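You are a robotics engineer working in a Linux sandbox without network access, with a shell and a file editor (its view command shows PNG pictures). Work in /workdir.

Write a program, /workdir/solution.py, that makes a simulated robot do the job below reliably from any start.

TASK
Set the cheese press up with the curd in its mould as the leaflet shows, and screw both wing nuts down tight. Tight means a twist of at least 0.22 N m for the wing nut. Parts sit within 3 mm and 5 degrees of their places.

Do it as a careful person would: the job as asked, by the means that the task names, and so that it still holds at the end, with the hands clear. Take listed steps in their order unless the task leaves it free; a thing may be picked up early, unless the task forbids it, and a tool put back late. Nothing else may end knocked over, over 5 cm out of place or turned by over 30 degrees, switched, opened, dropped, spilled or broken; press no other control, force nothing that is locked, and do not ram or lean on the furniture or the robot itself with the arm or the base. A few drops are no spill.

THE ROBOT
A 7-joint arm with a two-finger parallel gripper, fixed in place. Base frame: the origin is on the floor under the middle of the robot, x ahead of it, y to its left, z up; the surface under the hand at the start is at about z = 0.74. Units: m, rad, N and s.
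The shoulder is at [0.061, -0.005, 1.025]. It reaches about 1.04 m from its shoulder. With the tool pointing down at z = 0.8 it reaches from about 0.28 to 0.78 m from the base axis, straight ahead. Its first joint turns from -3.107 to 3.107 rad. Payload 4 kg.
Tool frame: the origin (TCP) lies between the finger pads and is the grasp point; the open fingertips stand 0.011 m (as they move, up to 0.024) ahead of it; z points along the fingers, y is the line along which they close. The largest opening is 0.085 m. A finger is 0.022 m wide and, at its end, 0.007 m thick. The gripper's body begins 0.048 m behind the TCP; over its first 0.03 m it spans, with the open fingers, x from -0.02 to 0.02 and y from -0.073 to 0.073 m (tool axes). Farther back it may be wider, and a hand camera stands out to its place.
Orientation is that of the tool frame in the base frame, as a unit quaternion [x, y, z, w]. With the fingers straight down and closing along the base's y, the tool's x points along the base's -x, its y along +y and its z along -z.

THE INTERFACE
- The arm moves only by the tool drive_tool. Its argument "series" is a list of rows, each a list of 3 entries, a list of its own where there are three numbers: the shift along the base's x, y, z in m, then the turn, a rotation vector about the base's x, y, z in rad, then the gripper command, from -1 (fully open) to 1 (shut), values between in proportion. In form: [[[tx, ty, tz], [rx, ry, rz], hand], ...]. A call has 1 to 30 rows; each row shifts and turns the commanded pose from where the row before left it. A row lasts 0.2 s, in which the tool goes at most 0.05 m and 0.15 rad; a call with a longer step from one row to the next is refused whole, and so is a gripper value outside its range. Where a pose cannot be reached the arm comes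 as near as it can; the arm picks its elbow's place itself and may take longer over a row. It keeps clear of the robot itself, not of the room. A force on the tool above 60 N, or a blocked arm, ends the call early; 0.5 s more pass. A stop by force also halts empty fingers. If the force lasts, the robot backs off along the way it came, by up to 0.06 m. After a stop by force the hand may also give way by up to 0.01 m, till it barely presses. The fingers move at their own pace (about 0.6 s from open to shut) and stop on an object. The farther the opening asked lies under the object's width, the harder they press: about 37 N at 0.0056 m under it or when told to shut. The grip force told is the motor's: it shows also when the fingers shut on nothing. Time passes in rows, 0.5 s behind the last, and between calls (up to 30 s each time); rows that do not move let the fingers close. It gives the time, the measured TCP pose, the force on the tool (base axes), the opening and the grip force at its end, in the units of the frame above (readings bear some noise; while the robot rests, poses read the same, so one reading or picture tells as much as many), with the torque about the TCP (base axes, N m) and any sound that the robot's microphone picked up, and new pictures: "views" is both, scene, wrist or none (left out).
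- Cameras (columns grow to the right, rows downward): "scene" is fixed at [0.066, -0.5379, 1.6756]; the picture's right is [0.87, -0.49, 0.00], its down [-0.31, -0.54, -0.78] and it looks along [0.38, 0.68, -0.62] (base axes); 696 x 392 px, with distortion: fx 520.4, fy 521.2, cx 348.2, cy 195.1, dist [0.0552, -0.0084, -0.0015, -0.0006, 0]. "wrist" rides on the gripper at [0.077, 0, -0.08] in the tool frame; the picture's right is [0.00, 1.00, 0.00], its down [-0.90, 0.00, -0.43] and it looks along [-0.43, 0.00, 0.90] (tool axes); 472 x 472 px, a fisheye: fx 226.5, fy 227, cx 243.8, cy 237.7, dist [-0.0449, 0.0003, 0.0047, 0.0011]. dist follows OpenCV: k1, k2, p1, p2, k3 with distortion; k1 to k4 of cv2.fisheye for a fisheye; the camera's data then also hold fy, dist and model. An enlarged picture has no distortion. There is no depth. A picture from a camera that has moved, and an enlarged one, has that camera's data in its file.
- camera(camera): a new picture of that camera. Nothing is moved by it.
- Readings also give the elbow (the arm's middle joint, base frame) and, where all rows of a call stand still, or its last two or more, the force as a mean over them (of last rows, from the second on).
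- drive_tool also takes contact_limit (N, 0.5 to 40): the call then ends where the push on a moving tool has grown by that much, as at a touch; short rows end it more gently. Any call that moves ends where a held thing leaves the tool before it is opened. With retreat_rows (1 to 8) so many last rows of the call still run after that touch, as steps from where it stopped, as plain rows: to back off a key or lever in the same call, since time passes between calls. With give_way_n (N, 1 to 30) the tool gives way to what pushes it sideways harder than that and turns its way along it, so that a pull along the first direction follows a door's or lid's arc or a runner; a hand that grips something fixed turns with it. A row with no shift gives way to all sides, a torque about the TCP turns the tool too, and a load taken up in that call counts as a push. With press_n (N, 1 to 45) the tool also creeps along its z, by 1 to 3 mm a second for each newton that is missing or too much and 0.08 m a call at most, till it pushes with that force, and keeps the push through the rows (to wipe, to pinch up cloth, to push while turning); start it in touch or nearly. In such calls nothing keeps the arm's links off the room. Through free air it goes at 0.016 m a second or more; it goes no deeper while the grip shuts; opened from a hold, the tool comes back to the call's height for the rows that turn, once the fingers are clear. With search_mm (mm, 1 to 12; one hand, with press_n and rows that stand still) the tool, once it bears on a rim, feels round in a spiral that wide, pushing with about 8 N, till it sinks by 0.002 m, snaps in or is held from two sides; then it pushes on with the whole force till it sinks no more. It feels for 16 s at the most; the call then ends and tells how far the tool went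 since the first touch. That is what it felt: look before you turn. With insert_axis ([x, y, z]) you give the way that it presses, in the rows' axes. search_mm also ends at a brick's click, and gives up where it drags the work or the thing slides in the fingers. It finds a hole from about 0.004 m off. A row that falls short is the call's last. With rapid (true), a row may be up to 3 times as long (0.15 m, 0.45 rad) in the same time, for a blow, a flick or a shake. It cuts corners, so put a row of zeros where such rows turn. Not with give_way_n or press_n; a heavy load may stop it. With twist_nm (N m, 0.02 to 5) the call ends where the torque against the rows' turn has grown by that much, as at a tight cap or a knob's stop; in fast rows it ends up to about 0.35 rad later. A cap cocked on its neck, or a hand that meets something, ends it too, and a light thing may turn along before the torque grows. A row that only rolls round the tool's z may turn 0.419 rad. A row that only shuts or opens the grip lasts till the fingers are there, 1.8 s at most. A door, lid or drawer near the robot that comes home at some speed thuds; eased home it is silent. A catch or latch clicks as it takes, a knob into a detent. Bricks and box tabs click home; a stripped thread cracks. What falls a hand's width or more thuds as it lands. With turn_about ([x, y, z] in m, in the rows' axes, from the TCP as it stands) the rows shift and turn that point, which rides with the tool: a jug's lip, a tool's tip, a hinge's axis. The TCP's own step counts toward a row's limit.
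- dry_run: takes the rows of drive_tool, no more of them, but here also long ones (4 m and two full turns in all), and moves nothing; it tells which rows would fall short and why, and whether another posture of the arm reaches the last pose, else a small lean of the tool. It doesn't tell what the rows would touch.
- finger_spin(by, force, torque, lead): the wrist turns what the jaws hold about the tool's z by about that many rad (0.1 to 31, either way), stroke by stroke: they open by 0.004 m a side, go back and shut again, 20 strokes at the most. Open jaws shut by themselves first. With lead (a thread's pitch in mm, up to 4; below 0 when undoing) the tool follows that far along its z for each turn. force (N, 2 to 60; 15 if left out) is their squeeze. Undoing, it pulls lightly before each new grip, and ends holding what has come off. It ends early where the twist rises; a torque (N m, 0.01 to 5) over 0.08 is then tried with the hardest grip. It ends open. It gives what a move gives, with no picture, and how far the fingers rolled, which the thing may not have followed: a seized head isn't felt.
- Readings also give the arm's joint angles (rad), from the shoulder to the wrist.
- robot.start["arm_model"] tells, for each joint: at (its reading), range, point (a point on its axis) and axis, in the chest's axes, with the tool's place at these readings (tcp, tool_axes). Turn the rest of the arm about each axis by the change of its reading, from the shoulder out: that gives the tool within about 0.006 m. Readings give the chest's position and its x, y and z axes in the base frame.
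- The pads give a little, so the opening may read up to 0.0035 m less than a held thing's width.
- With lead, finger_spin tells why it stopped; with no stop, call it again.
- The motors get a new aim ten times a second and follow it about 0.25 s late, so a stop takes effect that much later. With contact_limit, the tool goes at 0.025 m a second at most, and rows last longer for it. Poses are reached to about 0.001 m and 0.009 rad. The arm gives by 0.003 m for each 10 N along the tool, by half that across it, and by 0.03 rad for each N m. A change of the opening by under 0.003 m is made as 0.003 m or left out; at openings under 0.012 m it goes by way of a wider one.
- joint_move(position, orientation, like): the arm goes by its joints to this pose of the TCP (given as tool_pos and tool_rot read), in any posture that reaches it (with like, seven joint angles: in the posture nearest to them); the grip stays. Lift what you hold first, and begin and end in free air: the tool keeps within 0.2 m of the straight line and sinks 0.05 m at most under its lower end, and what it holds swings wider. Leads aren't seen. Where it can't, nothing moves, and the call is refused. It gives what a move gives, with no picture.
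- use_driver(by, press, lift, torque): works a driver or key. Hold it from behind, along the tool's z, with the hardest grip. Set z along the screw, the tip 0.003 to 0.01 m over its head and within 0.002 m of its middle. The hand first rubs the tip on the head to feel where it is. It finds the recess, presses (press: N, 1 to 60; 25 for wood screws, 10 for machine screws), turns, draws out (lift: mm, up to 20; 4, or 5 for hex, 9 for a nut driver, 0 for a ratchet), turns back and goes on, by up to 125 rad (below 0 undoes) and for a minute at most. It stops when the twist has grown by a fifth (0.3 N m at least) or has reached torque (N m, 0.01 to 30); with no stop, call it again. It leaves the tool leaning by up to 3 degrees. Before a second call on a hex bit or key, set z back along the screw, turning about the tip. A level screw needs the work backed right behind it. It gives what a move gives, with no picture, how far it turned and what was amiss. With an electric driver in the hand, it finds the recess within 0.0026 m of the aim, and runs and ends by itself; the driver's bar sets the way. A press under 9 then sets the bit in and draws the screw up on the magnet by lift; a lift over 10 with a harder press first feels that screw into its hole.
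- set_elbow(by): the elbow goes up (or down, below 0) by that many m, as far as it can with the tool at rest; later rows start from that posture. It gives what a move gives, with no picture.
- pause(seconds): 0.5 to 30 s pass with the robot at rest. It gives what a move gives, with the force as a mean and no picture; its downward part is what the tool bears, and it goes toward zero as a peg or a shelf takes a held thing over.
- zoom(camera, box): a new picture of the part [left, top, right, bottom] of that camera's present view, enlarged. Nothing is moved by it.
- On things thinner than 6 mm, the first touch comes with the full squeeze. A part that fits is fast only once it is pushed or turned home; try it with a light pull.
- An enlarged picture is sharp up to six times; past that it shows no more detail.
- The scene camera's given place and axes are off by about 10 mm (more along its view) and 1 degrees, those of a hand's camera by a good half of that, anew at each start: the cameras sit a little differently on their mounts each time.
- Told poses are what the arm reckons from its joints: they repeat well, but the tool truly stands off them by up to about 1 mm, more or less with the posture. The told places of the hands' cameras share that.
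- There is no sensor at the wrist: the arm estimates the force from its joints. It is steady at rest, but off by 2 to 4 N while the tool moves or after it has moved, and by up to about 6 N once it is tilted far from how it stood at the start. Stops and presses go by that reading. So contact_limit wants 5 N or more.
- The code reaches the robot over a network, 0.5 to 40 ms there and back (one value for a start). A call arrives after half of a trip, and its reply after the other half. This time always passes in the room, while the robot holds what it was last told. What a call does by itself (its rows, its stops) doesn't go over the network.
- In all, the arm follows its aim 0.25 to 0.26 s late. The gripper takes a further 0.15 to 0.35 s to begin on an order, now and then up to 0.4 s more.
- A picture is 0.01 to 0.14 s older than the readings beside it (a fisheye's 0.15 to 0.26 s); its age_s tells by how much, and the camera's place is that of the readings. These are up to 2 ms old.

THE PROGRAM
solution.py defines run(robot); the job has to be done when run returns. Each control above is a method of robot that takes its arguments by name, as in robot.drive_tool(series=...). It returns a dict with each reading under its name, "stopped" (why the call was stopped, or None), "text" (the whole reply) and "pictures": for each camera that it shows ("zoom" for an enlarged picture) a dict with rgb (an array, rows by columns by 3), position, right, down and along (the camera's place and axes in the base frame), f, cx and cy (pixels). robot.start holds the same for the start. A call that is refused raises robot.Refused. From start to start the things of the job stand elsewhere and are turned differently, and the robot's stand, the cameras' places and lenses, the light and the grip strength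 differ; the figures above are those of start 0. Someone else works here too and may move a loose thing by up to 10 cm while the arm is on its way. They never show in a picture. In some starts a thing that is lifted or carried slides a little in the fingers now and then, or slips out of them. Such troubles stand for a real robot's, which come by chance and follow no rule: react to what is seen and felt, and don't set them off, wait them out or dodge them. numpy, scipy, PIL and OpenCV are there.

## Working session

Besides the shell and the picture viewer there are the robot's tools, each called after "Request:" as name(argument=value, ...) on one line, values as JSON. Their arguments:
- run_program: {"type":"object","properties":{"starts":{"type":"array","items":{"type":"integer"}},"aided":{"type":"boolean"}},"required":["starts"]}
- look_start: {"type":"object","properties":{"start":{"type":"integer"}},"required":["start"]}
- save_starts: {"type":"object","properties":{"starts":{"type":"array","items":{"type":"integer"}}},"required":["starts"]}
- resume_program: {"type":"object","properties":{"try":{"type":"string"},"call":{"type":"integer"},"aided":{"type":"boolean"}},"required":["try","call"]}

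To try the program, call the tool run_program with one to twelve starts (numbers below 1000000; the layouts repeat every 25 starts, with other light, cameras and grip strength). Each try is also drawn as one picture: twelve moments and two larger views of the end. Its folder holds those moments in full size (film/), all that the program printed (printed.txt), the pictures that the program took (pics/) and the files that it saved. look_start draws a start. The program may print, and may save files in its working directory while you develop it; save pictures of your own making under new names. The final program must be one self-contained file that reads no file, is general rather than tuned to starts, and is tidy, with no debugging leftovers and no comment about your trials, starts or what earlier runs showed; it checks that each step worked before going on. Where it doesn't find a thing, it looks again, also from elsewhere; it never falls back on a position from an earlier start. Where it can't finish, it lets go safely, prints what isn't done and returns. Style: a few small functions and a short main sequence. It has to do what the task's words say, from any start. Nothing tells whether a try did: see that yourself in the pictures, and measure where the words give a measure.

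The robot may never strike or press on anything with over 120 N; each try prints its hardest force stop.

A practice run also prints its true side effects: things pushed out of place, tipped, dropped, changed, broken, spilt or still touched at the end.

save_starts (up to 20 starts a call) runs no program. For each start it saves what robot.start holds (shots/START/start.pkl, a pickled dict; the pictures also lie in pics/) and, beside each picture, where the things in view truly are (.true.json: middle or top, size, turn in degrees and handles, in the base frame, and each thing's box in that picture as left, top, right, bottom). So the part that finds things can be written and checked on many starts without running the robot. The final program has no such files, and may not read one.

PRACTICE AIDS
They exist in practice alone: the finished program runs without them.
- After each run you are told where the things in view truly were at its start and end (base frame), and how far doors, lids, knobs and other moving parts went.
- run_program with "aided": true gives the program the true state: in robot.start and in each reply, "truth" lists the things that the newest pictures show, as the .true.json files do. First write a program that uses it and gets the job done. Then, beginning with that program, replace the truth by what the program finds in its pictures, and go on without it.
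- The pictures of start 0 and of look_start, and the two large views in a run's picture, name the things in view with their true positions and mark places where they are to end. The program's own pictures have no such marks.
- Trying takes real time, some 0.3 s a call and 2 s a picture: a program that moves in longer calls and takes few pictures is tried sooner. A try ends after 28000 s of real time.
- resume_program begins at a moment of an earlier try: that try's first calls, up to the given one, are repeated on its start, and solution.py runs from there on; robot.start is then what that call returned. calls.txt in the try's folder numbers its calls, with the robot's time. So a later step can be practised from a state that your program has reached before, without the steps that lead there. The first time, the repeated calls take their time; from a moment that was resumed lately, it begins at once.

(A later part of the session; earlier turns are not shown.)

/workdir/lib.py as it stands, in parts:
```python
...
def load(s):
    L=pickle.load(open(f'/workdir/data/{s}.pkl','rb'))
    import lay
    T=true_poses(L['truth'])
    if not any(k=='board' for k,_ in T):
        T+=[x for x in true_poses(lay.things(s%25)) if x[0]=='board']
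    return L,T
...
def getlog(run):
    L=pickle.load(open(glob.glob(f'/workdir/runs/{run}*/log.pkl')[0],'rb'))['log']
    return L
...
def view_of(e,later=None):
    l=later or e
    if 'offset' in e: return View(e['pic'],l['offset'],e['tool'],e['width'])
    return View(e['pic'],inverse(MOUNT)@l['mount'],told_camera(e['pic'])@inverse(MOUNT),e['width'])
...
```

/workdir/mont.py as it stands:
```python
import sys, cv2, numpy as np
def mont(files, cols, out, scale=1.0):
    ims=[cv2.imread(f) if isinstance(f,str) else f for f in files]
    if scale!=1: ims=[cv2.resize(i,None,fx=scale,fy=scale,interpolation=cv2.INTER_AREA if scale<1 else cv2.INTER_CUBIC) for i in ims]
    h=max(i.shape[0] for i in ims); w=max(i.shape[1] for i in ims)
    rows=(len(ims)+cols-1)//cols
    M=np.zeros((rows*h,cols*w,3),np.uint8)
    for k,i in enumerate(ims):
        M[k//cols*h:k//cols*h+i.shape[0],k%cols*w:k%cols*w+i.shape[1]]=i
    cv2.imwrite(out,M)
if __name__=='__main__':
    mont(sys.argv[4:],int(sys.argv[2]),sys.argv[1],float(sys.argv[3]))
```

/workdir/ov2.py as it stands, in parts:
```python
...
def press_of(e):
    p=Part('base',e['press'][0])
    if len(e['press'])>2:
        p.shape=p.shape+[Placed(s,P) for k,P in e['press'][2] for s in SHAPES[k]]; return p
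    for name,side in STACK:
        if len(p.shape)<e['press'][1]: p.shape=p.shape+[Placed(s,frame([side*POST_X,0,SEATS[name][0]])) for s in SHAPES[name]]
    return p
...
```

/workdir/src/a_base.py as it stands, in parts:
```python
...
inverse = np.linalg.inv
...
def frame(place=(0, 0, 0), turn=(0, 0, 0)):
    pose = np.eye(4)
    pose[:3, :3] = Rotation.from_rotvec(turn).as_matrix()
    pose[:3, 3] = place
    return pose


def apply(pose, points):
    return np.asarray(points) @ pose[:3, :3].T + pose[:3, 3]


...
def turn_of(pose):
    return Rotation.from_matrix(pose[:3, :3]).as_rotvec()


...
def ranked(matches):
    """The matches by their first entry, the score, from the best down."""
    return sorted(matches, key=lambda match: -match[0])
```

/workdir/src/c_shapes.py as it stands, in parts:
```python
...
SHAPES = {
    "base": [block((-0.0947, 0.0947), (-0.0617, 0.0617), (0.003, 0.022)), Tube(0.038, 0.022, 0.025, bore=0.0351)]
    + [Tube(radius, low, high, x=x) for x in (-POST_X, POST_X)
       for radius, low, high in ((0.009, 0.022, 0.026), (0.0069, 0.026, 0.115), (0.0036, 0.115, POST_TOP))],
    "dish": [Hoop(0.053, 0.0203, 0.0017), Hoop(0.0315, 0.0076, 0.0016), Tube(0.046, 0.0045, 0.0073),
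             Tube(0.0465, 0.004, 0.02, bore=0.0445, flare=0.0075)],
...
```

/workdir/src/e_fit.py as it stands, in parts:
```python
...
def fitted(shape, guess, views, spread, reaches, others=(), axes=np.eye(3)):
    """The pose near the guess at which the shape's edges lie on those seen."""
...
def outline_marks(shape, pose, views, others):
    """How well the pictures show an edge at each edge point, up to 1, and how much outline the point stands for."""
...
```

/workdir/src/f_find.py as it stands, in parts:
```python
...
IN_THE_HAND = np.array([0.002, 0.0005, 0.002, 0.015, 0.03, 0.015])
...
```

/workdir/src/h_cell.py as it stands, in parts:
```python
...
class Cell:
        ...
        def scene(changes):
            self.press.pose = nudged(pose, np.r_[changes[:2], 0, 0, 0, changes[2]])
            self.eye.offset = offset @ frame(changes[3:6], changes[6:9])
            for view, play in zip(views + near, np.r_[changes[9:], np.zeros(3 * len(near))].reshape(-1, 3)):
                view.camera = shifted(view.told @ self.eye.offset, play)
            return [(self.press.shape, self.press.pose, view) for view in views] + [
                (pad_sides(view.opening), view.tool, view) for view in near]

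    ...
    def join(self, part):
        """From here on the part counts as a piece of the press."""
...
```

```bash
cd /workdir && tail -c +28900 src/h_cell.py; echo ------; cat dev.py; echo ------; cat chaos.py; echo -----; cat L.sh; cat lib.py; cat t30.py; cat ov2.py; cat ed.py; ls; ls tries 2>/dev/null | tail -20
```

```text
      """Brings one part to its place."""
        part = self.held or self.fetch(name, self.seat(name, side))
        if self.held:
            self.put(part, side)
            self.inspect(part, self.seat(name, side))
            if not sits(part, self.seat(name, side)):
                raise self.lost(part, "does not sit right")
        if name == "nut":
            self.screw(part, side)
        self.join(part)

    def withdraw(self):
        """Sets down what is still held, and takes the hand up and away."""
        if self.held:
            self.set_down()
        self.rise()


def insist(step, *arguments):
    """Does a step, trying again after a mishap."""
    for _ in range(12):
        try:
            return step(*arguments)
        except Missed as miss:
            print(f"{miss}; trying again")
    raise Trouble("the same step failed again and again")


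def run(robot):
    cell = Cell(robot)
    try:
        insist(cell.survey)
        while cell.steps:
            insist(cell.install, *cell.steps[0])
        print("The press is set up and both wing nuts are tight.")
    except Trouble as trouble:
        print(f"Stopped: {trouble}. Not done: {', '.join(name for name, _ in cell.steps)}.")
    try:
        cell.withdraw()
    except Trouble as trouble:
        print(f"The hand could not be taken away: {trouble}.")
------


# ================================================================ development wrapper
import pickle, traceback, time
np.set_printoptions(precision=1, suppress=True, linewidth=200)
NAMES={'press base':'base','whey dish':'dish','cheese mould':'mould','curd':'curd','follower disc':'follower','pusher block':'pusher','press bar':'bar','thick washer':'washer','wing nut':'nut','curd board':'board'}
HEIGHT={'base':.152,'dish':.022,'mould':.06,'curd':.038,'follower':.036,'pusher':.036,'bar':.018,'washer':.008,'board':.008,'nut':.023}
LOG=[]; LINES=[]; STATE={'n':0,'joined':[],'truth':[],'stack':[]}
def say(*a): LINES.append('%3d '%STATE['n']+' '.join(('%.2f'%x if isinstance(x,float) else str(x)) for x in a))
class Spy:
    def __init__(s,r): s.r=r; s.start=r.start; s.Refused=r.Refused
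    def __getattr__(s,name):
        def call(**k):
            out=getattr(s.r,name)(**k); STATE['n']+=1
            if out.get('truth') and name in('zoom','camera'): STATE['truth']=out['truth']
            if out.get('stopped') or 'out of reach' in out['text']: say('   STOP',name,out.get('stopped') or [l for l in out['text'].split('\n') if 'out of reach' in l][0][40:],out.get('wrist_force'),out.get('wrist_torque'))
            if k.get('search_mm'): say('   SEARCH',out['text'][:400].replace('\n',' | '))
            if name in('zoom','camera'):
                c=STATE['cell']
                LOG.append(dict(n=STATE['n'],pic=list(out['pictures'].values())[0],truth=out.get('truth'),stack=list(STATE['stack']),width=c.arm.reading['width'],offset=c.eye.offset,tool=c.arm.pose,q=c.arm.reading['joint angles'],
                    press=c.press and (c.press.pose,len(c.press.shape),list(STATE['joined'])),loose=[(p.name,p.pose) for p in c.loose],held=c.held and (c.held.name,c.hold)))
            return out
        return call
def err(part,pose=None):
    pose=part.pose if pose is None else pose
    c=apply(pose,HEIGHT[part.name]/2*Z); T=[t for t in STATE['truth'] if NAMES.get(t['name'])==part.name]
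    if not T: return ''
    t=min(T,key=lambda t:np.linalg.norm(t['centre']-c))
    return 'err %s tilt %.0f/%.0f'%((c-t['centre'])*1e3,np.degrees(np.arccos(min(1,pose[2,2]))),t['tilt'])
def watch(name,after=None):
    f=getattr(Cell,name)
    def g(self,*a,**k):
        STATE['cell']=self; STATE['stack'].append(name+''.join(' '+getattr(x,'name',x) for x in a[:1] if isinstance(x,(str,Part))))
        try: out=f(self,*a,**k)
        except Trouble as e:
            if not hasattr(e,'told'): e.told=1; say('!!',name,e,getattr(self,'score',''),scores(),[(t['centre'],t['tilt']) for t in STATE['truth'] if NAMES.get(t['name'],'?') in str(e)])
            raise
        finally: STATE['stack'].pop()
        if after: after(self,out,*a)
        return out
    setattr(Cell,name,g)
def deg(T): return np.degrees(np.arccos(-T[2,2])),np.degrees(wrap(lean_and_yaw(T)[1]-bearing(T[:3,3])))
_find=find
def find(*a,**k):
    out=_find(*a,**k); STATE.setdefault('scores',[]).append('%s %.2f'%(a[0],out[0])); return out
_fallen=find_fallen
def find_fallen(*a,**k):
    t=time.process_time(); out=_fallen(*a,**k); STATE.setdefault('scores',[]).append('fallen %.2f (%.0f s)'%(out[0],time.process_time()-t)); return out
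def scores(): return ' '.join(STATE.pop('scores',[]))
watch('survey',lambda c,o:say('survey',scores(),'room',len(c.room),'mount',c.eye.mount[:3,3]*1e3,c.eye.offset[:3,3]*1e3,turn_of(c.eye.offset)*1e3))
watch('plan_take',lambda c,o,p,*a:STATE['stack'][-1].startswith('take') and say('  plan',p.name,'price',float(o[0]),o[1] is not None and 'take %.0f/%.0f'%deg(o[1])+' w %.0f'%(o[2].width*1e3)))
watch('better_spot',lambda c,o,p,s:o is not None and say('  RELAY',o[:3,3]*100,'up %.1f'%o[2,2]))
watch('search',lambda c,o,*a:say('FOUND',o.name,'odd' if o.views else 'usual',scores(),o.place*1e3,err(o)))
watch('choose',lambda c,o,*a:say('choose',o.name,scores(),err(o))); watch('set_down',lambda c,o,*a:say('set down'))
watch('sight',lambda c,o,p,*a:say('  sight',scores(),'moved %.1f'%(o*1e3),err(p)))
watch('take',lambda c,o,p,s:say('  took w %.1f g %.1f'%(c.arm.reading['width']*1e3,c.arm.reading['gripper_force']),np.array(c.arm.reading['joint angles'])))
_hold=Cell.check_hold
def check_hold(c,*a,**k):
    h=c.hold; _hold(c,*a,**k); say('  hold',float(c.score),'slid',(c.hold-h)[:3,3]*1e3,np.degrees(turn_of(c.hold@inverse(h))),err(c.held))
Cell.check_hold=check_hold; watch('check_hold')
watch('line_up',lambda c,o,p,s:say('  line',float(c.press_score),(o-c.arm.pose)[:3,3]*1e3,np.degrees(turn_of(o@inverse(c.arm.pose)))))
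watch('put',lambda c,o,p,*a:say('  put %.0f/%.0f'%deg(c.arm.aim),np.array(c.arm.reading['joint angles'])))
watch('follow_press',lambda c,o:say('  follow',float(c.press_score),scores(),err(c.press)))
watch('feel_for_table',lambda c,o,t:say('  felt %.1f'%((c.arm.pose-t)[2,3]*1e3)))
watch('stroke',lambda c,o,f,y,e:(o[1] or o[0]!=e) and say('  stroke',float(y-e),float(o[0]-e),o[1]))
watch('run_down',lambda c,o,*a:say('  ran down',o,[(t['centre'],t['yaw']) for t in STATE['truth'] if t['name'] in('wing nut','press base')]))
watch('inspect',lambda c,o,p,s:say('  seat',float(c.score),float(off_colour(p.name,p.pose,p.views)),(p.place-s[:3,3])*1e3,err(p),'press',err(c.press)))
watch('plan_strokes',lambda c,o,b:say('strokes',np.array(c.price),'r %.3f'%np.hypot(*b[:2])))
watch('regroup',lambda c,o:say('regroup',np.array(c.arm.reading['joint angles'])))
watch('join',lambda c,o,p:STATE['joined'].append((p.name,c.press.shape[-1].pose))); watch('screw'); watch('install')
_run=run
def run(robot):
    t=time.process_time()
    try: _run(Spy(robot))
    except Trouble as e: print('GAVE UP',e)
    except Exception: say(traceback.format_exc()); print(traceback.format_exc()[-300:])
    open('log.txt','w').write('\n'.join(LINES)+'\n'); pickle.dump(dict(log=LOG,room=STATE['cell'].room),open('log.pkl','wb'))
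    print('cpu %.0f'%(time.process_time()-t))
------

# ---- practice drops
DROP=set(DROPS.split()); _put=Cell.put; RNG=[None]; DONE=set()
def put(c,part,side):
    if RNG[0] is None: RNG[0]=np.random.default_rng(int(abs(c.press.place[0])*1e7))
    r=RNG[0]
    if part.name in DROP and (part.name,side) not in DONE:
        DONE.add((part.name,side))
        goal=c.plan_put(part,inverse(c.hold),c.grip,c.seat(part.name,side))[1]; way=c.low_way(goal)
        d=np.array([np.linalg.norm((p-goal)[:2,3]) for p in way]); want=r.choice([r.uniform(0,.03),r.uniform(.03,.12),r.uniform(.12,.2)],p=PLACES)
        k=max(8,int(np.argmax(d<=want))); c.drive(way[:k+1]); lean=r.uniform(0,LEAN)*(part.name not in('dish','bar'))
        sh=hand_shape(.07)+WRIST; cl=c.clutter(part,c.arm.aim[:3,3])
        for _ in range(20):
            g=shifted(nudged(c.arm.aim,np.r_[0,0,0,lean*heading(r.uniform(0,7))]),.012*lean*Z)
            if strain(g)<1 and cl.gaps(sh,g).min()>.006 and g[2,2]<-.5: c.arm.move(g); break
        c.arm.grip(min(.085,c.grip.width+.02)); c.arm.rest(1); c.arm.move(backed_off(c.arm.aim,.04)); c.arm.grip(c.grip.tight)
        say('CHAOS',part.name,'d %.0f h %.0f'%(d[k]*1e3,(c.arm.aim[2,3]-TABLE-.04)*1e3)); c.check_hold()
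    return _put(c,part,side)
Cell.put=put
-----
#!/bin/sh
# L.sh run-prefix : short digest of logs
for r in /workdir/runs/$1*; do echo "== $(basename $r) calls $(wc -l < $r/calls.txt)"; grep '!!\|STOP\|CHAOS\|RELAY\|FOUND\|set down\|ran down\|SEARCH\|follow \|Traceback\|Error\|regroup' $r/log.txt | grep -v 'changed by as much\|torque grew\|^ *[0-9] regroup\|it sank' | sed 's/drive_tool stopped in//; s/; the commanded pose[^[]*//; s/SEARCH.*/SEARCH/; s/ran down \(True\|False\).*/ran down \1/' | cut -c1-${W:-170}; done
import glob,pickle,time,sys,os
for _f in sorted(glob.glob('/workdir/src/[a-y]_*.py')): exec(compile(open(_f).read(),_f,'exec'))
from mont import mont
np.set_printoptions(precision=2,suppress=True,linewidth=170)
NAMES={'press base':'base','whey dish':'dish','cheese mould':'mould','curd':'curd','follower disc':'follower','pusher block':'pusher','press bar':'bar','thick washer':'washer','wing nut':'nut','curd board':'board'}
HEIGHT={'base':.152,'dish':.022,'mould':.06,'curd':.038,'follower':.036,'pusher':.036,'bar':.018,'washer':.008,'board':.008}
def true_poses(truth):
    out=[]
    for t in truth:
        k=NAMES.get(t['name'])
        if not k: continue
        c=np.array(t['centre']); yaw=np.radians(t['yaw'])
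        if k=='nut': P=frame(c,yaw*Z)@frame(turn=np.pi/2*X)@frame(-.0115*Z)
        else: P=frame(c-HEIGHT[k]/2*Z,yaw*Z)
        out.append((k,P))
    return out
def load(s):
    L=pickle.load(open(f'/workdir/data/{s}.pkl','rb'))
    import lay
    T=true_poses(L['truth'])
    if not any(k=='board' for k,_ in T):
        T+=[x for x in true_poses(lay.things(s%25)) if x[0]=='board']
    return L,T
def overlay(view,items,others=(),scale=1,crop=None):
    im=view.raw['rgb'][...,::-1].copy()
    if scale!=1: im=cv2.resize(im,None,fx=scale,fy=scale,interpolation=cv2.INTER_CUBIC)
    for shape,pose in items:
        e=visible_edges(shape,pose,view,others)
        for u in view.pixels(apply(pose,e[:,:3])): cv2.circle(im,tuple(int(round(((a+.5)*scale-.5)*16)) for a in u),12,(0,255,0),-1,cv2.LINE_AA,4)
    return im
def getlog(run):
    L=pickle.load(open(glob.glob(f'/workdir/runs/{run}*/log.pkl')[0],'rb'))['log']
    return L
MOUNT = frame([0.0769, 0, -0.081], -0.4451 * Y) @ frame(turn=np.pi / 2 * Z)
def view_of(e,later=None):
    l=later or e
    if 'offset' in e: return View(e['pic'],l['offset'],e['tool'],e['width'])
    return View(e['pic'],inverse(MOUNT)@l['mount'],told_camera(e['pic'])@inverse(MOUNT),e['width'])
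def after(L,e):
    return L[min(len(L)-1,[x['n'] for x in L].index(e['n'])+1)]
"""offline any-pose search on logged choose views: t30.py run:call:name ..."""
from lib import *
from ov2 import press_of
def case(a):
    run,n,name=a.split(':'); D=pickle.load(open(glob.glob(f'runs/{run}*/log.pkl')[0],'rb')); L=D['log']
    C=[e for e in L if e['stack'][-1].startswith(('choose','search')) and e['n']<=int(n)]
    C=C[-7:] if C[-1]['stack'][-1].startswith('search') else C[-4:]
    views=[view_of(e) for e in C]; press=press_of(C[-1]); others=[press]+[Part(k,P) for k,P in C[-1]['loose']]
    T={tuple(t['centre']):t for e in C for t in e['truth'] if NAMES.get(t['name'])==name}
    t=time.process_time(); score,pose=find(name,views,press.place,.48,others,D['room']); t1=time.process_time()
    places = [place for place in level_grid(press.place + 0.003 * Z, 0.45, 0.1).reshape(-1, 3) if in_the_open(place, views, D['room'])]
    places += [apply(press.pose, [x, 0, height]) for x in (-0.05, 0.05) for height in (0.025, 0.08, 0.13)]
    import lib; G=[]; g0=lib.__dict__.setdefault('_g',lib.glimpses)
    def g(*a):
        r=list(g0(*a)); G.extend(r); return r
    lib.glimpses=g
    s2,p2=find_fallen(name,views,places,press.pose@frame([(name in('nut','washer'))*POST_X,0,SEATS[name][0]]),others,D['room'])
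    out='%s usual %.2f odd %.2f (%.0f s, %.0f s) '%(a,score,s2,t1-t,time.process_time()-t1); ims=[]
    out+='ranks %s '%[(i,round(float(x[0]),2)) for i,x in enumerate(ranked(G)[:60]) if min([np.linalg.norm(apply(x[1],Part(name,x[1]).middle)-k) for k in T]+[9])<.012][:4]
    if p2 is not None:
        P=Part(name,p2); c=apply(p2,P.middle)
        out+='at %s tilt %.0f col %.2f uns %.1f truth %s'%(c*1e3,np.degrees(np.arccos(p2[2,2])),off_colour(name,p2,views),1e3*unsupported(P,p2,others),[((c-k)*1e3,t['tilt']) for k,t in T.items() if np.linalg.norm(c-k)<.03] or [(np.array(k),t['tilt']) for k,t in T.items()])
        for v in showing(views,name,p2)[:3]:
            u=v.pixels(c[None])[0]*2; r=int(P.size*v.focal/np.linalg.norm(v.camera[:3,3]-c)*2.6)
            ims.append(cv2.resize(cv2.getRectSubPix(overlay(v,[(P.shape,p2)],others,2),(2*r,2*r),(float(u[0]),float(u[1]))),(240,240)))
    return out,ims
if __name__=='__main__':
    from multiprocessing import Pool
    I=[]
    with Pool(2) as P:
        for o,ims in P.imap(case,sys.argv[1:]): print(o,flush=True); I+=ims
    mont(I,6,'pics/m.png')
"""ov2.py cols run:call ... : overlay of held part, press and loose parts"""
from lib import *
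ims=[]; sc=float(os.environ.get('S',0.9)); cache={}
STACK=(('dish',0),('mould',0),('curd',0),('follower',0),('pusher',0),('bar',0),('washer',-1),('washer',1),('nut',-1),('nut',1))
def press_of(e):
    p=Part('base',e['press'][0])
    if len(e['press'])>2:
        p.shape=p.shape+[Placed(s,P) for k,P in e['press'][2] for s in SHAPES[k]]; return p
    for name,side in STACK:
        if len(p.shape)<e['press'][1]: p.shape=p.shape+[Placed(s,frame([side*POST_X,0,SEATS[name][0]])) for s in SHAPES[name]]
    return p
if __name__=='__main__':
  for a in sys.argv[2:]:
    r,n=a.split(':'); n=int(n)
    L=cache.setdefault(r,None) or getlog(r); cache[r]=L
    e=[x for x in L if x['n']<=n][-1]; nx=after(L,e); v=view_of(e); items=[]
    if e['held']:
        h=(nx['held'] or e['held'])[1]; items=[(SHAPES[e['held'][0]],v.tool@h)]
    else: items=[(SHAPES[k],P) for k,P in nx['loose']]
    if os.environ.get('PRESS'): p=press_of(nx); items.append((p.shape,p.pose))
    im=overlay(v,items if not os.environ.get('RAW') else [],scale=sc)
    cv2.putText(im,a[-9:],(5,20),0,.6,(255,255,255),2); ims.append(im)
  mont(ims,int(sys.argv[1]),'pics/m.png')
def sub(f,*pairs):
    s=open('/workdir/'+f).read()
    for a,b in zip(pairs[::2],pairs[1::2]):
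        assert a in s,(f,a)
        s=s.replace(a,b)
    open('/workdir/'+f,'w').write(s)
def between(f,a,b,new):
    s=open('/workdir/'+f).read(); i=s.index(a); j=s.index(b,i) if b else len(s)
    open('/workdir/'+f,'w').write(s[:i]+new+s[j:])
L.sh
__pycache__
cal0.npy
chaos.py
core0.py
data
dev.py
dims.py
dims2.py
dims3.py
e40.py
e41.py
e42.py
e43.py
e44.py
e45.py
e46.py
e47.py
e48.py
e49.py
e50.py
e51.py
ed.py
exp.py
fing.py
lay.py
lib.py
lst.py
mk.sh
mkc.sh
mont.py
ov.py
ov2.py
pics
room.py
runs
rz.py
shots
show.py
slips.py
sol_next.py
solution.py
src
src_037
src_038
src_039b
start0
state.py
t1.py
t10.py
t11.py
t12.py
t13.py
t14.py
t15.py
t16.py
t17.py
t18.py
t19.py
t2.py
t20.py
t21.py
t22.py
t23.py
t24.py
t25.py
t3.py
t30.py
t31.py
t32.py
t33.py
t34.py
t35.py
t4.py
t5.py
t6.py
t7.py
t8.py
t9.py
vis0.py
x.pkl
x_probe.py
x_state.py
```

```bash
cd /workdir && ls runs | tail -12; sed -n 1,32p runs/042_start36*/log.txt | cut -c1-200; python3 - <<'E'
import json,glob,collections
c=collections.Counter()
for f in glob.glob('/workdir/shots/*/pics/*scene.true.json'):
    T=json.load(open(f)); T=T if isinstance(T,list) else T.get('things',T)
    for t in T: c[t['name']]+=1
print(c)
E
```

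```text
038_start37
038_start50
039_start31
039_start34
039_start35
039_start36
039_start54
039_start55
041_start35
041_start36
042_start35
042_start36
  1 regroup [ 0.4  0.2 -0.1  1.5  0.   1.5  1.5]
 47 survey base 0.80 dish 0.79 mould 0.77 curd 0.94 bar 0.90 follower 0.85 washer 0.94 washer 0.88 nut 0.70 nut 0.66 pusher 0.70 board 0.87 room 3889 mount [ 77.    0.1 -81.3] [-2.3  3.6  2.3] [ -2.1 
 47 choose dish  err [-1.6  0.5  0.4] tilt 0/0
 47   plan dish price 3.01 take 26/-62 w 4
 52   sight dish 0.73 moved 1.3 err [-0.3  0.2  0.3] tilt 0/0
 52   plan dish price 3.01 take 26/-61 w 4
 57   sight dish 0.51 moved 0.4 err [-0.2  0.4  0. ] tilt 0/0
 62   hold 0.58 slid [ 0.5 -0.3 -3.1] [ 0.7  0.8 -0.1] err [-0.4 -3.1  2.5] tilt 1/0
 62   took w 4.1 g 36.3 [ 0.7  1.1 -0.1  0.9 -0.3  0.7 -0.8]
 67   hold 0.75 slid [ 0.  -0.7 -0.9] [-1. -0.  0.] err [ 0.5 -2.6  2.9] tilt 1/1
 67   line 0.89 [  -1.2   -0.9 -155.2] [ 0.9  0.4 -0. ]
 71   hold 0.76 slid [ 0.9 -0.1 -0.7] [-0.6 -0.1  0. ] err [ 1.4 -2.1  3.5] tilt 0/1
 71   line 0.74 [ -2.4  -1.1 -11. ] [ 0.5 -0.2  0. ]
 73    STOP drive_tool stopped in row 4: the force on the tool changed by as much as was asked; the commanded pose now lies on the row's line, as far along as the tool got [-0.7, 0.0, 0.4] [0.08, 0.0,
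 77   hold 0.75 slid [ 0.3 -0.1 -2.1] [ 0.4 -0.5  0.1] err [ 2.6 -2.6  4.7] tilt 1/3
 77   line 0.75 [ -0.6   0.4 -12.4] [-0.2 -0.9 -0. ]
 79    STOP drive_tool stopped in row 4: the force on the tool changed by as much as was asked; the commanded pose now lies on the row's line, as far along as the tool got [-0.3, -0.8, 1.9] [0.04, 0.0
 80    SEARCH time: 145.8 | tool_pos: [0.5878, 0.309, 0.7926] | tool_rot: [0.969, 0.092, -0.023, -0.227] | wrist_force: [-1.5, 1.4, 5.3] | mean force: [-0.56, -0.54, 5.38] | wrist_torque: [0.0, -0.02,
 84   hold 0.74 slid [-0.1  0.   0.2] [-0.1 -0.4  0.1] err [ 2.1 -2.1  5.1] tilt 1/2
 84   line 0.66 [ 0.9  2.  -8.4] [ 0.5 -0.5  0. ]
 86    STOP drive_tool stopped in row 4: the force on the tool changed by as much as was asked; the commanded pose now lies on the row's line, as far along as the tool got [-1.0, 0.7, 1.3] [-0.1, 0.02
 87    SEARCH time: 169.0 | tool_pos: [0.5879, 0.3079, 0.7922] | tool_rot: [0.968, 0.1, -0.022, -0.227] | wrist_force: [-0.7, 1.1, 4.3] | mean force: [0.22, -0.16, 5.29] | wrist_torque: [0.21, 0.09, 0
 91   hold 0.76 slid [-0.4 -0.  -0.4] [ 0.1 -0.1  0. ] err [ 2.2 -2.3  5. ] tilt 0/2
 91   line 0.68 [ 1.8  2.3 -7.9] [ 0.  -0.2  0. ]
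 93    STOP drive_tool stopped in row 4: the force on the tool changed by as much as was asked; the commanded pose now lies on the row's line, as far along as the tool got [-0.4, -1.5, 0.4] [0.17, 0.1
 94    SEARCH time: 192.3 | tool_pos: [0.5885, 0.3106, 0.7926] | tool_rot: [0.968, 0.107, -0.02, -0.227] | wrist_force: [-1.4, 1.6, 5.4] | mean force: [-0.22, -0.23, 5.29] | wrist_torque: [-0.02, -0.0
 97    STOP drive_tool stopped in row 26: the force on the tool changed by as much as was asked; the commanded pose now lies on the row's line, as far along as the tool got [-1.2, 0.2, 1.4] [-0.11, -0
 99 set down
 99 !! put the dish does not go into its seat 0.76  [([0.571, 0.365, 0.776], 2)]
 99 choose dish  err [ 39.6 248.3 -18.2] tilt 1/2
 99   plan dish price 3.31 take 25/-61 w 4
104   sight dish 0.72 moved 9.0 err [-0.8  0.2  0.1] tilt 0/0
Counter({'thick washer': 34, 'wing nut': 34, 'press base': 17, 'whey dish': 17, 'cheese mould': 17, 'curd': 17, 'follower disc': 17, 'pusher block': 17, 'press bar': 17, 'tea towel': 11, 'curd board': 8, 'blue mailer left inner wall': 5, 'cheese press leaflet': 3, 'fudge box': 3, 'blue mailer left wall top': 2, 'blue mailer left outer wall': 1})
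```

```bash
cd /workdir && export OMP_NUM_THREADS=1 && S=0.7 python3 ov2.py 3 042_start36:62 042_start36:70 042_start36:91 042_start36:420 042_start36:429 042_start35:337
```

```text
(no output)
```

View /workdir/pics/m.png

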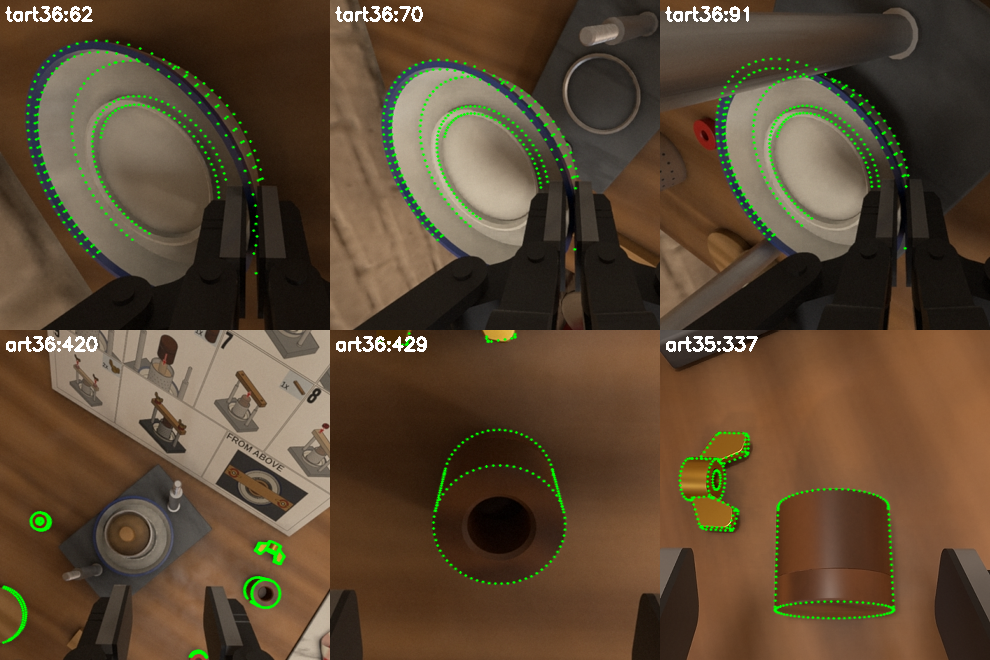

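```bash
cd /workdir && export OMP_NUM_THREADS=1 && cat > t36.py <<'E'
"""in-hand fit of the dish on logged views"""
from lib import *
from ov2 import press_of
def case(r):
    L=pickle.load(open(r+'/log.pkl','rb'))['log']; out=[]
    E=[e for e in L if e['held'] and e['held'][0]=='dish' and e.get('truth')][:3]
    if not E: return ''
    hold=E[0]['held'][1]
    for e in E:
        v=view_of(e); T=[t for t in e['truth'] if t['name']=='whey dish']
        if not T: continue
        pose=v.tool@hold; others=[press_of(e)]; s=''
        c0=apply(pose,.011*Z)-T[0]['centre']; s+='prior %s '%(c0*1e3).round(1)
        for reach in (.0018,.0008):
            p=fitted(SHAPES['dish'],pose,[v],IN_THE_HAND,np.geomspace(reach,.0005,4),others,v.tool[:3,:3])
            m,sh=outline_marks(SHAPES['dish'],p,[v],others)
            s+='| %s %.0f '%(((apply(p,.011*Z)-T[0]['centre'])*1e3).round(1),(m-.2)@sh)
        out.append('%s:%d %s'%(r[-11:],e['n'],s))
    return '\n'.join(out)
if __name__=='__main__':
    from multiprocessing import Pool
    with Pool(2) as P:
        for o in P.imap(case,sorted(glob.glob('runs/039*')+glob.glob('runs/04*')+glob.glob('runs/038*'))): print(o)
E
python3 t36.py
```

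```text
038_start29:53 prior [-0.   0.1 -1.8] | [ 0.4 -0.2 -0.6] 111 | [ 0.2  0.4 -0.9] 115 
038_start29:58 prior [-0.3 -0.1 -1. ] | [ 0.1 -0.4  0.1] 123 | [ 0.1 -0.4  0.1] 123 
038_start29:62 prior [-0.3  0.5 -1.2] | [ 0.1  0.1 -0.3] 59 | [ 0.1  0.3 -0.3] 60 
038_start31:51 prior [ 0.2 -0.1 -0.7] | [0.2 0.2 0.6] 106 | [0.2 0.2 0.6] 107 
038_start31:56 prior [-0.3 -0.1 -0.8] | [-0.5  0.1  0.7] 131 | [-0.5  0.1  0.7] 130 
038_start31:60 prior [-0.2  0.2 -0.9] | [-0.4  0.2  0.6] 110 | [-0.4  0.1  0.6] 111 
038_start32:51 prior [-0.6 -0.8  1.4] | [0.1 0.4 0.9] 122 | [0.1 0.4 0.9] 123 
038_start32:56 prior [-0.8  0.3  0.9] | [-0.2  1.1  0.9] 144 | [-0.1  0.9  0.8] 143 
038_start32:60 prior [-0.8  0.3  1.2] | [-0.1  0.8  1.1] 122 | [-0.   0.8  1.1] 122 
038_start33:51 prior [ 0.2 -0.  -0.2] | [ 0.  -0.3  0.3] 130 | [ 0.  -0.3  0.3] 129 
038_start33:56 prior [ 0.6  0.1 -0.6] | [ 0.2  0.1 -0.1] 132 | [ 0.1  0.  -0.1] 131 
038_start33:60 prior [ 0.5  0.6 -0.1] | [0.5 0.4 0. ] 140 | [0.5 0.4 0.1] 139 
038_start34:51 prior [-86.1  10.8  -0.3] | [-86.8  11.1  -0.1] -41 | [-85.8  10.6   0.1] -42 
038_start34:70 prior [-0.2  0.3 -0.5] | [-1.  -0.4 -0.3] 102 | [-0.9 -0.4 -0.3] 101 
038_start34:75 prior [-0.8  0.5 -0.6] | [-1.6  1.3  0. ] 138 | [-1.6  1.3  0.1] 137 
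038_start35:51 prior [-0.2  2.4 -1.5] | [ 0.7 -0.1 -0.2] 110 | [ 0.2  2.  -0.4] 76 
038_start35:56 prior [ 2.1  2.  -1.2] | [0.3 0.1 0.2] 128 | [2.2 2.1 0.1] 91 
038_start35:60 prior [ 1.4  1.9 -1. ] | [-0.   0.7  0.7] 98 | [1.6 2.5 0.7] 82 
038_start36:52 prior [-0.7 -0.1 -0.2] | [-0.4  0.   0.7] 113 | [-0.4  0.2  0.7] 113 
038_start36:57 prior [-0.5  0.1 -0.3] | [-0.2  0.3  1. ] 127 | [-0.2  0.4  0.9] 125 
038_start36:61 prior [-1.1 -0.6  0.1] | [-0.6 -0.8  1.8] 104 | [-0.6 -0.8  1.7] 104 
038_start37:52 prior [0.1 0.4 0.5] | [0.8 0.2 1. ] 128 | [0.9 0.3 1. ] 130 
038_start37:57 prior [0.2 0.6 0.3] | [0.4 1.4 0.4] 132 | [0.4 1.4 0.4] 131 
038_start37:61 prior [-0.3 -0.3  0.8] | [-0.   0.3  0.9] 101 | [-0.2  0.3  0.8] 102 
038_start50:51 prior [ 0.1 -1.1  0.3] | [-0.5 -0.4  0.5] 124 | [-0.5 -0.4  0.6] 124 
038_start50:56 prior [-1.  -0.4  0.2] | [-0.2 -0.2  0.6] 145 | [-0.3 -0.3  0.6] 145 
038_start50:60 prior [-1.9 -1.1  0.3] | [-1.2 -1.5  0.4] 119 | [-1.2 -1.4  0.5] 118 
039_start31:51 prior [ 0.1  0.4 -0.8] | [0.1 1.  1. ] 106 | [0.1 1.  1. ] 108 
039_start31:56 prior [-0.1  0.2 -1.3] | [ 0.6  1.7 -1.2] 90 | [ 0.4  1.4 -1.4] 92 
039_start31:60 prior [ 0.4  0.  -2. ] | [ 0.9  1.5 -1.6] 80 | [ 0.6  0.4 -2.3] 74 
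039_start34:51 prior [-0.4  0.1 -0.8] | [-0.1 -0.2 -1.1] 95 | [ 0.1  0.1 -0.9] 95 
039_start34:56 prior [ 0.   0.3 -1.1] | [ 0.2  0.1 -1.5] 96 | [ 0.2  0.2 -1.4] 94 
039_start34:60 prior [ 0.   0.4 -1.8] | [ 0.3  0.5 -1.8] 100 | [ 0.2  0.5 -1.9] 96 
039_start35:61 prior [ 1.4 -0.1 -1.2] | [ 0.2 -1.1 -0.9] 62 | [ 1.6  0.2 -2.3] 47 
039_start35:66 prior [ 1.2  1.1 -1.6] | [ 1.2  1.4 -2.5] 64 | [ 0.9  1.4 -2.8] 65 
039_start35:70 prior [ 1.1  1.3 -1.4] | [ 1.   0.3 -1.8] 60 | [ 1.1  1.6 -1.8] 60 
039_start36:52 prior [-0.5  0.6 -0.4] | [-0.1  0.5  0.4] 118 | [-0.1  0.5  0.4] 117 
039_start36:57 prior [-0.8  0.6 -0.1] | [-0.2  0.6  0.9] 126 | [-0.3  0.6  0.9] 125 
039_start36:61 prior [-1.  -0.1  0.1] | [-0.5 -0.4  1.3] 113 | [-0.6 -0.4  1.3] 113 
039_start54:53 prior [-2.   0.1 -0.9] | [-0.4 -0.   0.6] 121 | [-0.5  0.1  0.5] 122 
039_start54:58 prior [-1.3  0.9 -1.2] | [-0.2 -0.3  0.2] 134 | [-0.2 -0.3  0.1] 134 
039_start54:62 prior [-1.   0.8 -1. ] | [ 0.1 -0.2  0.3] 101 | [-0.1  0.2  0. ] 101 
039_start55:51 prior [-0.  -1.3  0.8] | [ 0.3 -0.6  0.7] 120 | [ 0.4 -0.6  0.7] 122 
039_start55:56 prior [-0.7 -1.2  0.4] | [-0.2 -0.7  0.3] 138 | [ 0.  -1.1  0.3] 133 
039_start55:60 prior [-0.2 -1.1  1.1] | [ 0.3 -1.1  0.7] 113 | [ 0.4 -1.2  0.7] 112 
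041_start35:61 prior [-0.7 -1.  -0.6] | [-0.7 -0.   0.4] 118 | [-0.7 -0.   0.4] 118 
041_start35:66 prior [-0.5  0.1 -0.3] | [0.3 0.4 0.3] 134 | [0.3 0.4 0.3] 134 
041_start35:70 prior [-1.3  0.7 -1. ] | [-0.6  0.7 -0.3] 118 | [-0.4  0.5 -0.4] 121 
041_start36:62 prior [33.1 59.6 -0.4] | [33.1 59.3  0.4] -49 | [33.2 59.4  0.2] -50 
041_start36:98 prior [-0.2  1.  -5.3] | [-0.9  0.7 -3.8] 54 | [-0.3  1.5 -5.9] 32 
041_start36:103 prior [-0.5  0.7 -5.3] | [-0.4 -0.3 -2.6] 67 | [-0.7  1.1 -5.6] 36 
042_start35:61 prior [-1.   0.2 -0.5] | [-0.4  0.3  0.5] 118 | [-0.4  0.3  0.5] 118 
042_start35:66 prior [-1.1  0.4 -0.6] | [-1.3  0.4  1. ] 132 | [-1.3  0.5  1. ] 132 
042_start35:70 prior [-1.3  0.9 -1. ] | [-1.4  1.   1. ] 118 | [-1.5  1.3  1.1] 118 
042_start36:62 prior [-0.5 -1.9 -0.5] | [-0.4 -3.1  2.5] 85 | [-0.2 -1.6 -2.1] 54 
042_start36:67 prior [-0.1 -2.  -1.2] | [-0.2 -1.7 -2.1] 60 | [-0.  -1.8 -1.9] 61 
042_start36:71 prior [-0.2 -1.5 -1.2] | [-0.6 -1.2 -2.3] 50 | [-0.5 -1.1 -2.3] 51 
```

```bash
cd /workdir && export OMP_NUM_THREADS=1 && cat > t37.py <<'E'
"""multi-start in-hand fit of the dish"""
from lib import *
from ov2 import press_of
def case(r):
    L=getlog(r); out=[]
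    E=[e for e in L if e['held'] and e['held'][0]=='dish' and e.get('truth')]
    if r=='041_start36': E=E[1:]
    hold=E[0]['held'][1]; rng=np.random.default_rng(0)
    for e in E[:3]:
        v=view_of(e); T=[t for t in e['truth'] if t['name']=='whey dish']
        pose=v.tool@hold; others=[press_of(e)]; R=[]
        for k in range(24):
            g=v.tool@frame(rng.normal(size=3)*[.002,.001,.002],rng.normal(size=3)*.04)@hold
            p=fitted(SHAPES['dish'],g,[v],IN_THE_HAND,np.geomspace(.0018,.0005,4),others,v.tool[:3,:3])
            m,sh=outline_marks(SHAPES['dish'],p,[v],others); R.append(((m-.2)@sh,p))
        R=ranked(R); p=R[0][1]; d=inverse(v.tool)@p@inverse(hold)
        out.append('%s:%d %s err %s shift %s turn %s'%(r,e['n'],[int(x[0]) for x in R[:24:3]],((apply(p,.011*Z)-T[0]['centre'])*1e3).round(1),(d[:3,3]*1e3).round(1),np.degrees(turn_of(d)).round(1)))
    return '\n'.join(out)
if __name__=='__main__':
    from multiprocessing import Pool
    with Pool(2) as P:
        for o in P.imap(case,['042_start36','041_start36','039_start35','039_start31','039_start34','038_start35']): print(o)
E
python3 t37.py
```

```text
042_start36:62 [115, 57, 51, 46, 26, 20, 10, 0] err [-0.4 -0.2  1.1] shift [-1.2 -2.2 -0.8] turn [-0.   0.4  0.8]
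042_start36:67 [107, 91, 65, 59, 39, 29, 24, 14] err [-0.  -1.4  2. ] shift [-0.9 -1.2 -2. ] turn [ 0.9  1.5 -0.2]
042_start36:71 [98, 81, 61, 53, 49, 27, 24, 21] err [-0.6 -0.4  1.3] shift [ 0.3 -1.9 -1.5] turn [ 0.3  0.1 -0.8]
041_start36:98 [115, 81, 67, 59, 52, 32, 21, 6] err [-0.9  1.   0.5] shift [-1.3 -1.5 -0.4] turn [0.1 0.3 0.8]
041_start36:103 [129, 88, 80, 59, 44, 37, 29, 17] err [-1.3  1.8 -0. ] shift [-0.2 -2.1  1. ] turn [ 0.6 -0.2  0.2]
041_start36:107 [100, 98, 66, 60, 49, 40, 27, 18] err [-1.7  1.4  0.5] shift [ 0.1 -1.7  0.3] turn [ 0.8 -0.1 -0.8]
039_start35:61 [112, 89, 61, 51, 48, 25, 17, 1] err [-0.8  1.   0.1] shift [-2.5 -1.5 -0.7] turn [ 0.  -0.3  0.9]
039_start35:66 [93, 89, 78, 63, 56, 31, 22, 11] err [-1.   0.7  1.9] shift [ 0.6 -0.4 -0. ] turn [ 3.2 -2.  -1.5]
039_start35:70 [119, 96, 87, 61, 58, 49, 28, 22] err [-1.1  0.6  0.1] shift [-0.4 -1.5 -0.7] turn [ 0.2 -1.2 -1. ]
039_start31:51 [105, 72, 59, 52, 47, 38, 30, 26] err [ 1.7  1.8 -0.6] shift [2.8 1.6 1.3] turn [-0.7 -1.8  2.1]
039_start31:56 [131, 99, 72, 66, 58, 51, 34, 29] err [0.2 0.6 0.5] shift [-2.7  0.7 -1.2] turn [-0.4  1.  -3.3]
039_start31:60 [113, 85, 80, 72, 68, 57, 46, 31] err [ 3.  -1.6 -2.3] shift [-2.4  1.5  2.5] turn [-1.2 -0.2 -2. ]
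039_start34:51 [129, 93, 88, 79, 64, 57, 50, 36] err [-2.6 -1.1 -0.7] shift [0.3 0.9 1.4] turn [-1.  -1.4  1.5]
039_start34:56 [137, 130, 95, 74, 61, 58, 47, 29] err [-0.6  1.4  1.2] shift [ 2.2 -0.5 -2. ] turn [-0.6 -1.4  2.5]
039_start34:60 [133, 103, 96, 80, 72, 67, 57, 48] err [0.3 1.4 0.7] shift [ 0.2 -0.3 -2.2] turn [-0.6 -0.1  0. ]
038_start35:51 [106, 76, 63, 60, 57, 53, 44, 29] err [ 2.5  0.3 -1.8] shift [-1.   0.6  1.4] turn [-0.6 -1.3  1.5]
038_start35:56 [128, 126, 84, 63, 56, 42, 27, 13] err [-0.2  0.7  1. ] shift [-4.   0.3 -3. ] turn [ 0.6  0.4 -2. ]
038_start35:60 [102, 79, 67, 64, 59, 49, 44, 31] err [-0.3 -0.3  0.2] shift [-0.1  0.3 -1.2] turn [ 0.  -1.4  2.1]
```

```bash
cd /workdir && export OMP_NUM_THREADS=1 && cat > t37.py <<'E'
"""multi-start in-hand fit of the dish"""
from lib import *
from ov2 import press_of
def case(r):
    L=getlog(r); out=[]
    E=[e for e in L if e['held'] and e['held'][0]=='dish' and e.get('truth')]
    if r=='041_start36': E=E[1:]
    hold=E[0]['held'][1]; rng=np.random.default_rng(0)
    for e in E[:3]:
        v=view_of(e); T=[t for t in e['truth'] if t['name']=='whey dish']
        pose=v.tool@hold; others=[press_of(e)]; R=[]
        for sh_,reach in [((0,0,0),.0018),((0,0,0),.004),((0,.002,0),.0018),((0,-.002,0),.0018),((.002,0,0),.0018),((-.002,0,0),.0018),((0,0,.002),.0018),((0,0,-.002),.0018)]:
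            g=v.tool@frame(sh_)@hold
            p=fitted(SHAPES['dish'],g,[v],IN_THE_HAND,np.geomspace(reach,.0005,4),others,v.tool[:3,:3])
            m,sh=outline_marks(SHAPES['dish'],p,[v],others); R.append(((m-.2)@sh,p))
        s=[int(x[0]) for x in R]; R=ranked(R); p=R[0][1]; d=inverse(v.tool)@p@inverse(hold)
        out.append('%s:%d %s err %s shift %s turn %s'%(r,e['n'],s,((apply(p,.011*Z)-T[0]['centre'])*1e3).round(1),(d[:3,3]*1e3).round(1),np.degrees(turn_of(d)).round(1)))
    return '\n'.join(out)
if __name__=='__main__':
    from multiprocessing import Pool
    with Pool(2) as P:
        for o in P.imap(case,['042_start36','041_start36','039_start35','039_start31','039_start34','038_start35']): print(o)
E
python3 t37.py
```

```text
042_start36:62 [84, 112, 38, 117, 48, 54, 50, 109] err [-0.3  0.2  1. ] shift [-0.3 -2.6 -0.6] turn [-0.2 -0.2  0. ]
042_start36:67 [59, 120, 53, 130, 58, 67, 61, 119] err [-0.8 -0.3  0.9] shift [-0.3 -2.5 -1.1] turn [ 0.  -0.1  0. ]
042_start36:71 [50, 91, 42, 103, 51, 56, 50, 77] err [-0.3 -0.2  1.4] shift [ 0.1 -2.5 -1.8] turn [-0.1  0.  -0. ]
041_start36:98 [113, 113, 54, 116, 77, 114, 73, 113] err [-1.   1.3  0.3] shift [-0.3 -1.8 -0.2] turn [ 0.  -0.3  0. ]
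041_start36:103 [130, 130, 59, 127, 63, 64, 61, 128] err [ 0.1 -0.8  2.2] shift [ 0.2 -1.  -2.9] turn [-0.1  0.5 -0.1]
041_start36:107 [64, 99, 48, 100, 50, 57, 52, 99] err [-1.5  1.2  0.7] shift [-0.5 -1.8 -0.2] turn [ 0.6  0.1 -0. ]
039_start35:61 [61, 110, 49, 115, 47, 110, 48, 109] err [-0.9  1.3 -0.1] shift [-1.7 -1.9 -0.5] turn [-0.1 -0.8  0.1]
039_start35:66 [63, 115, 56, 119, 64, 116, 65, 115] err [-1.3  0.7 -0.3] shift [-1.6 -1.8 -0.4] turn [ 0.1 -0.8  0.1]
039_start35:70 [60, 118, 53, 122, 62, 84, 58, 120] err [-1.3  0.8 -0.1] shift [-1.5 -1.8 -0.5] turn [ 0.1 -0.9  0.1]
039_start31:51 [105, 103, 109, 44, 57, 104, 57, 103] err [0.9 1.5 0.3] shift [ 0.7  1.6 -0.3] turn [-0.1 -0.8 -0.1]
039_start31:56 [89, 130, 125, 62, 88, 130, 93, 131] err [-0.5  1.   1.2] shift [ 1.   0.4 -2.4] turn [-0.1 -0.4 -0.1]
039_start31:60 [79, 110, 114, 64, 80, 92, 73, 110] err [ 2.  -0.5 -1.1] shift [0.2 1.3 0.4] turn [-0.7 -0.6 -0.1]
039_start34:51 [94, 94, 127, 61, 94, 126, 88, 126] err [-2.5 -1.4 -0.7] shift [-1.1  1.4  1.2] turn [-0.6 -0.9 -0.1]
039_start34:56 [95, 135, 127, 58, 95, 134, 95, 134] err [-0.7  1.2  1. ] shift [-0.6 -0.5 -1.7] turn [-0.7 -0.3 -0. ]
039_start34:60 [99, 142, 128, 57, 97, 142, 96, 142] err [-0.6  1.3  0.3] shift [-0.5 -0.4 -1.7] turn [-0.7 -0.4 -0. ]
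038_start35:51 [110, 109, 102, 47, 39, 109, 41, 109] err [ 0.7 -0.1 -0.2] shift [-2.3  0.3 -1.6] turn [ 0.2 -0.4 -0. ]
038_start35:56 [128, 128, 117, 55, 51, 128, 55, 128] err [0.4 0.1 0.2] shift [-2.2  0.3 -1.5] turn [ 0.1 -0.4 -0. ]
038_start35:60 [97, 102, 92, 50, 45, 102, 47, 97] err [-0.3 -0.4  0.1] shift [-2.6  0.2 -1. ] turn [-0.1 -0.2 -0. ]
```

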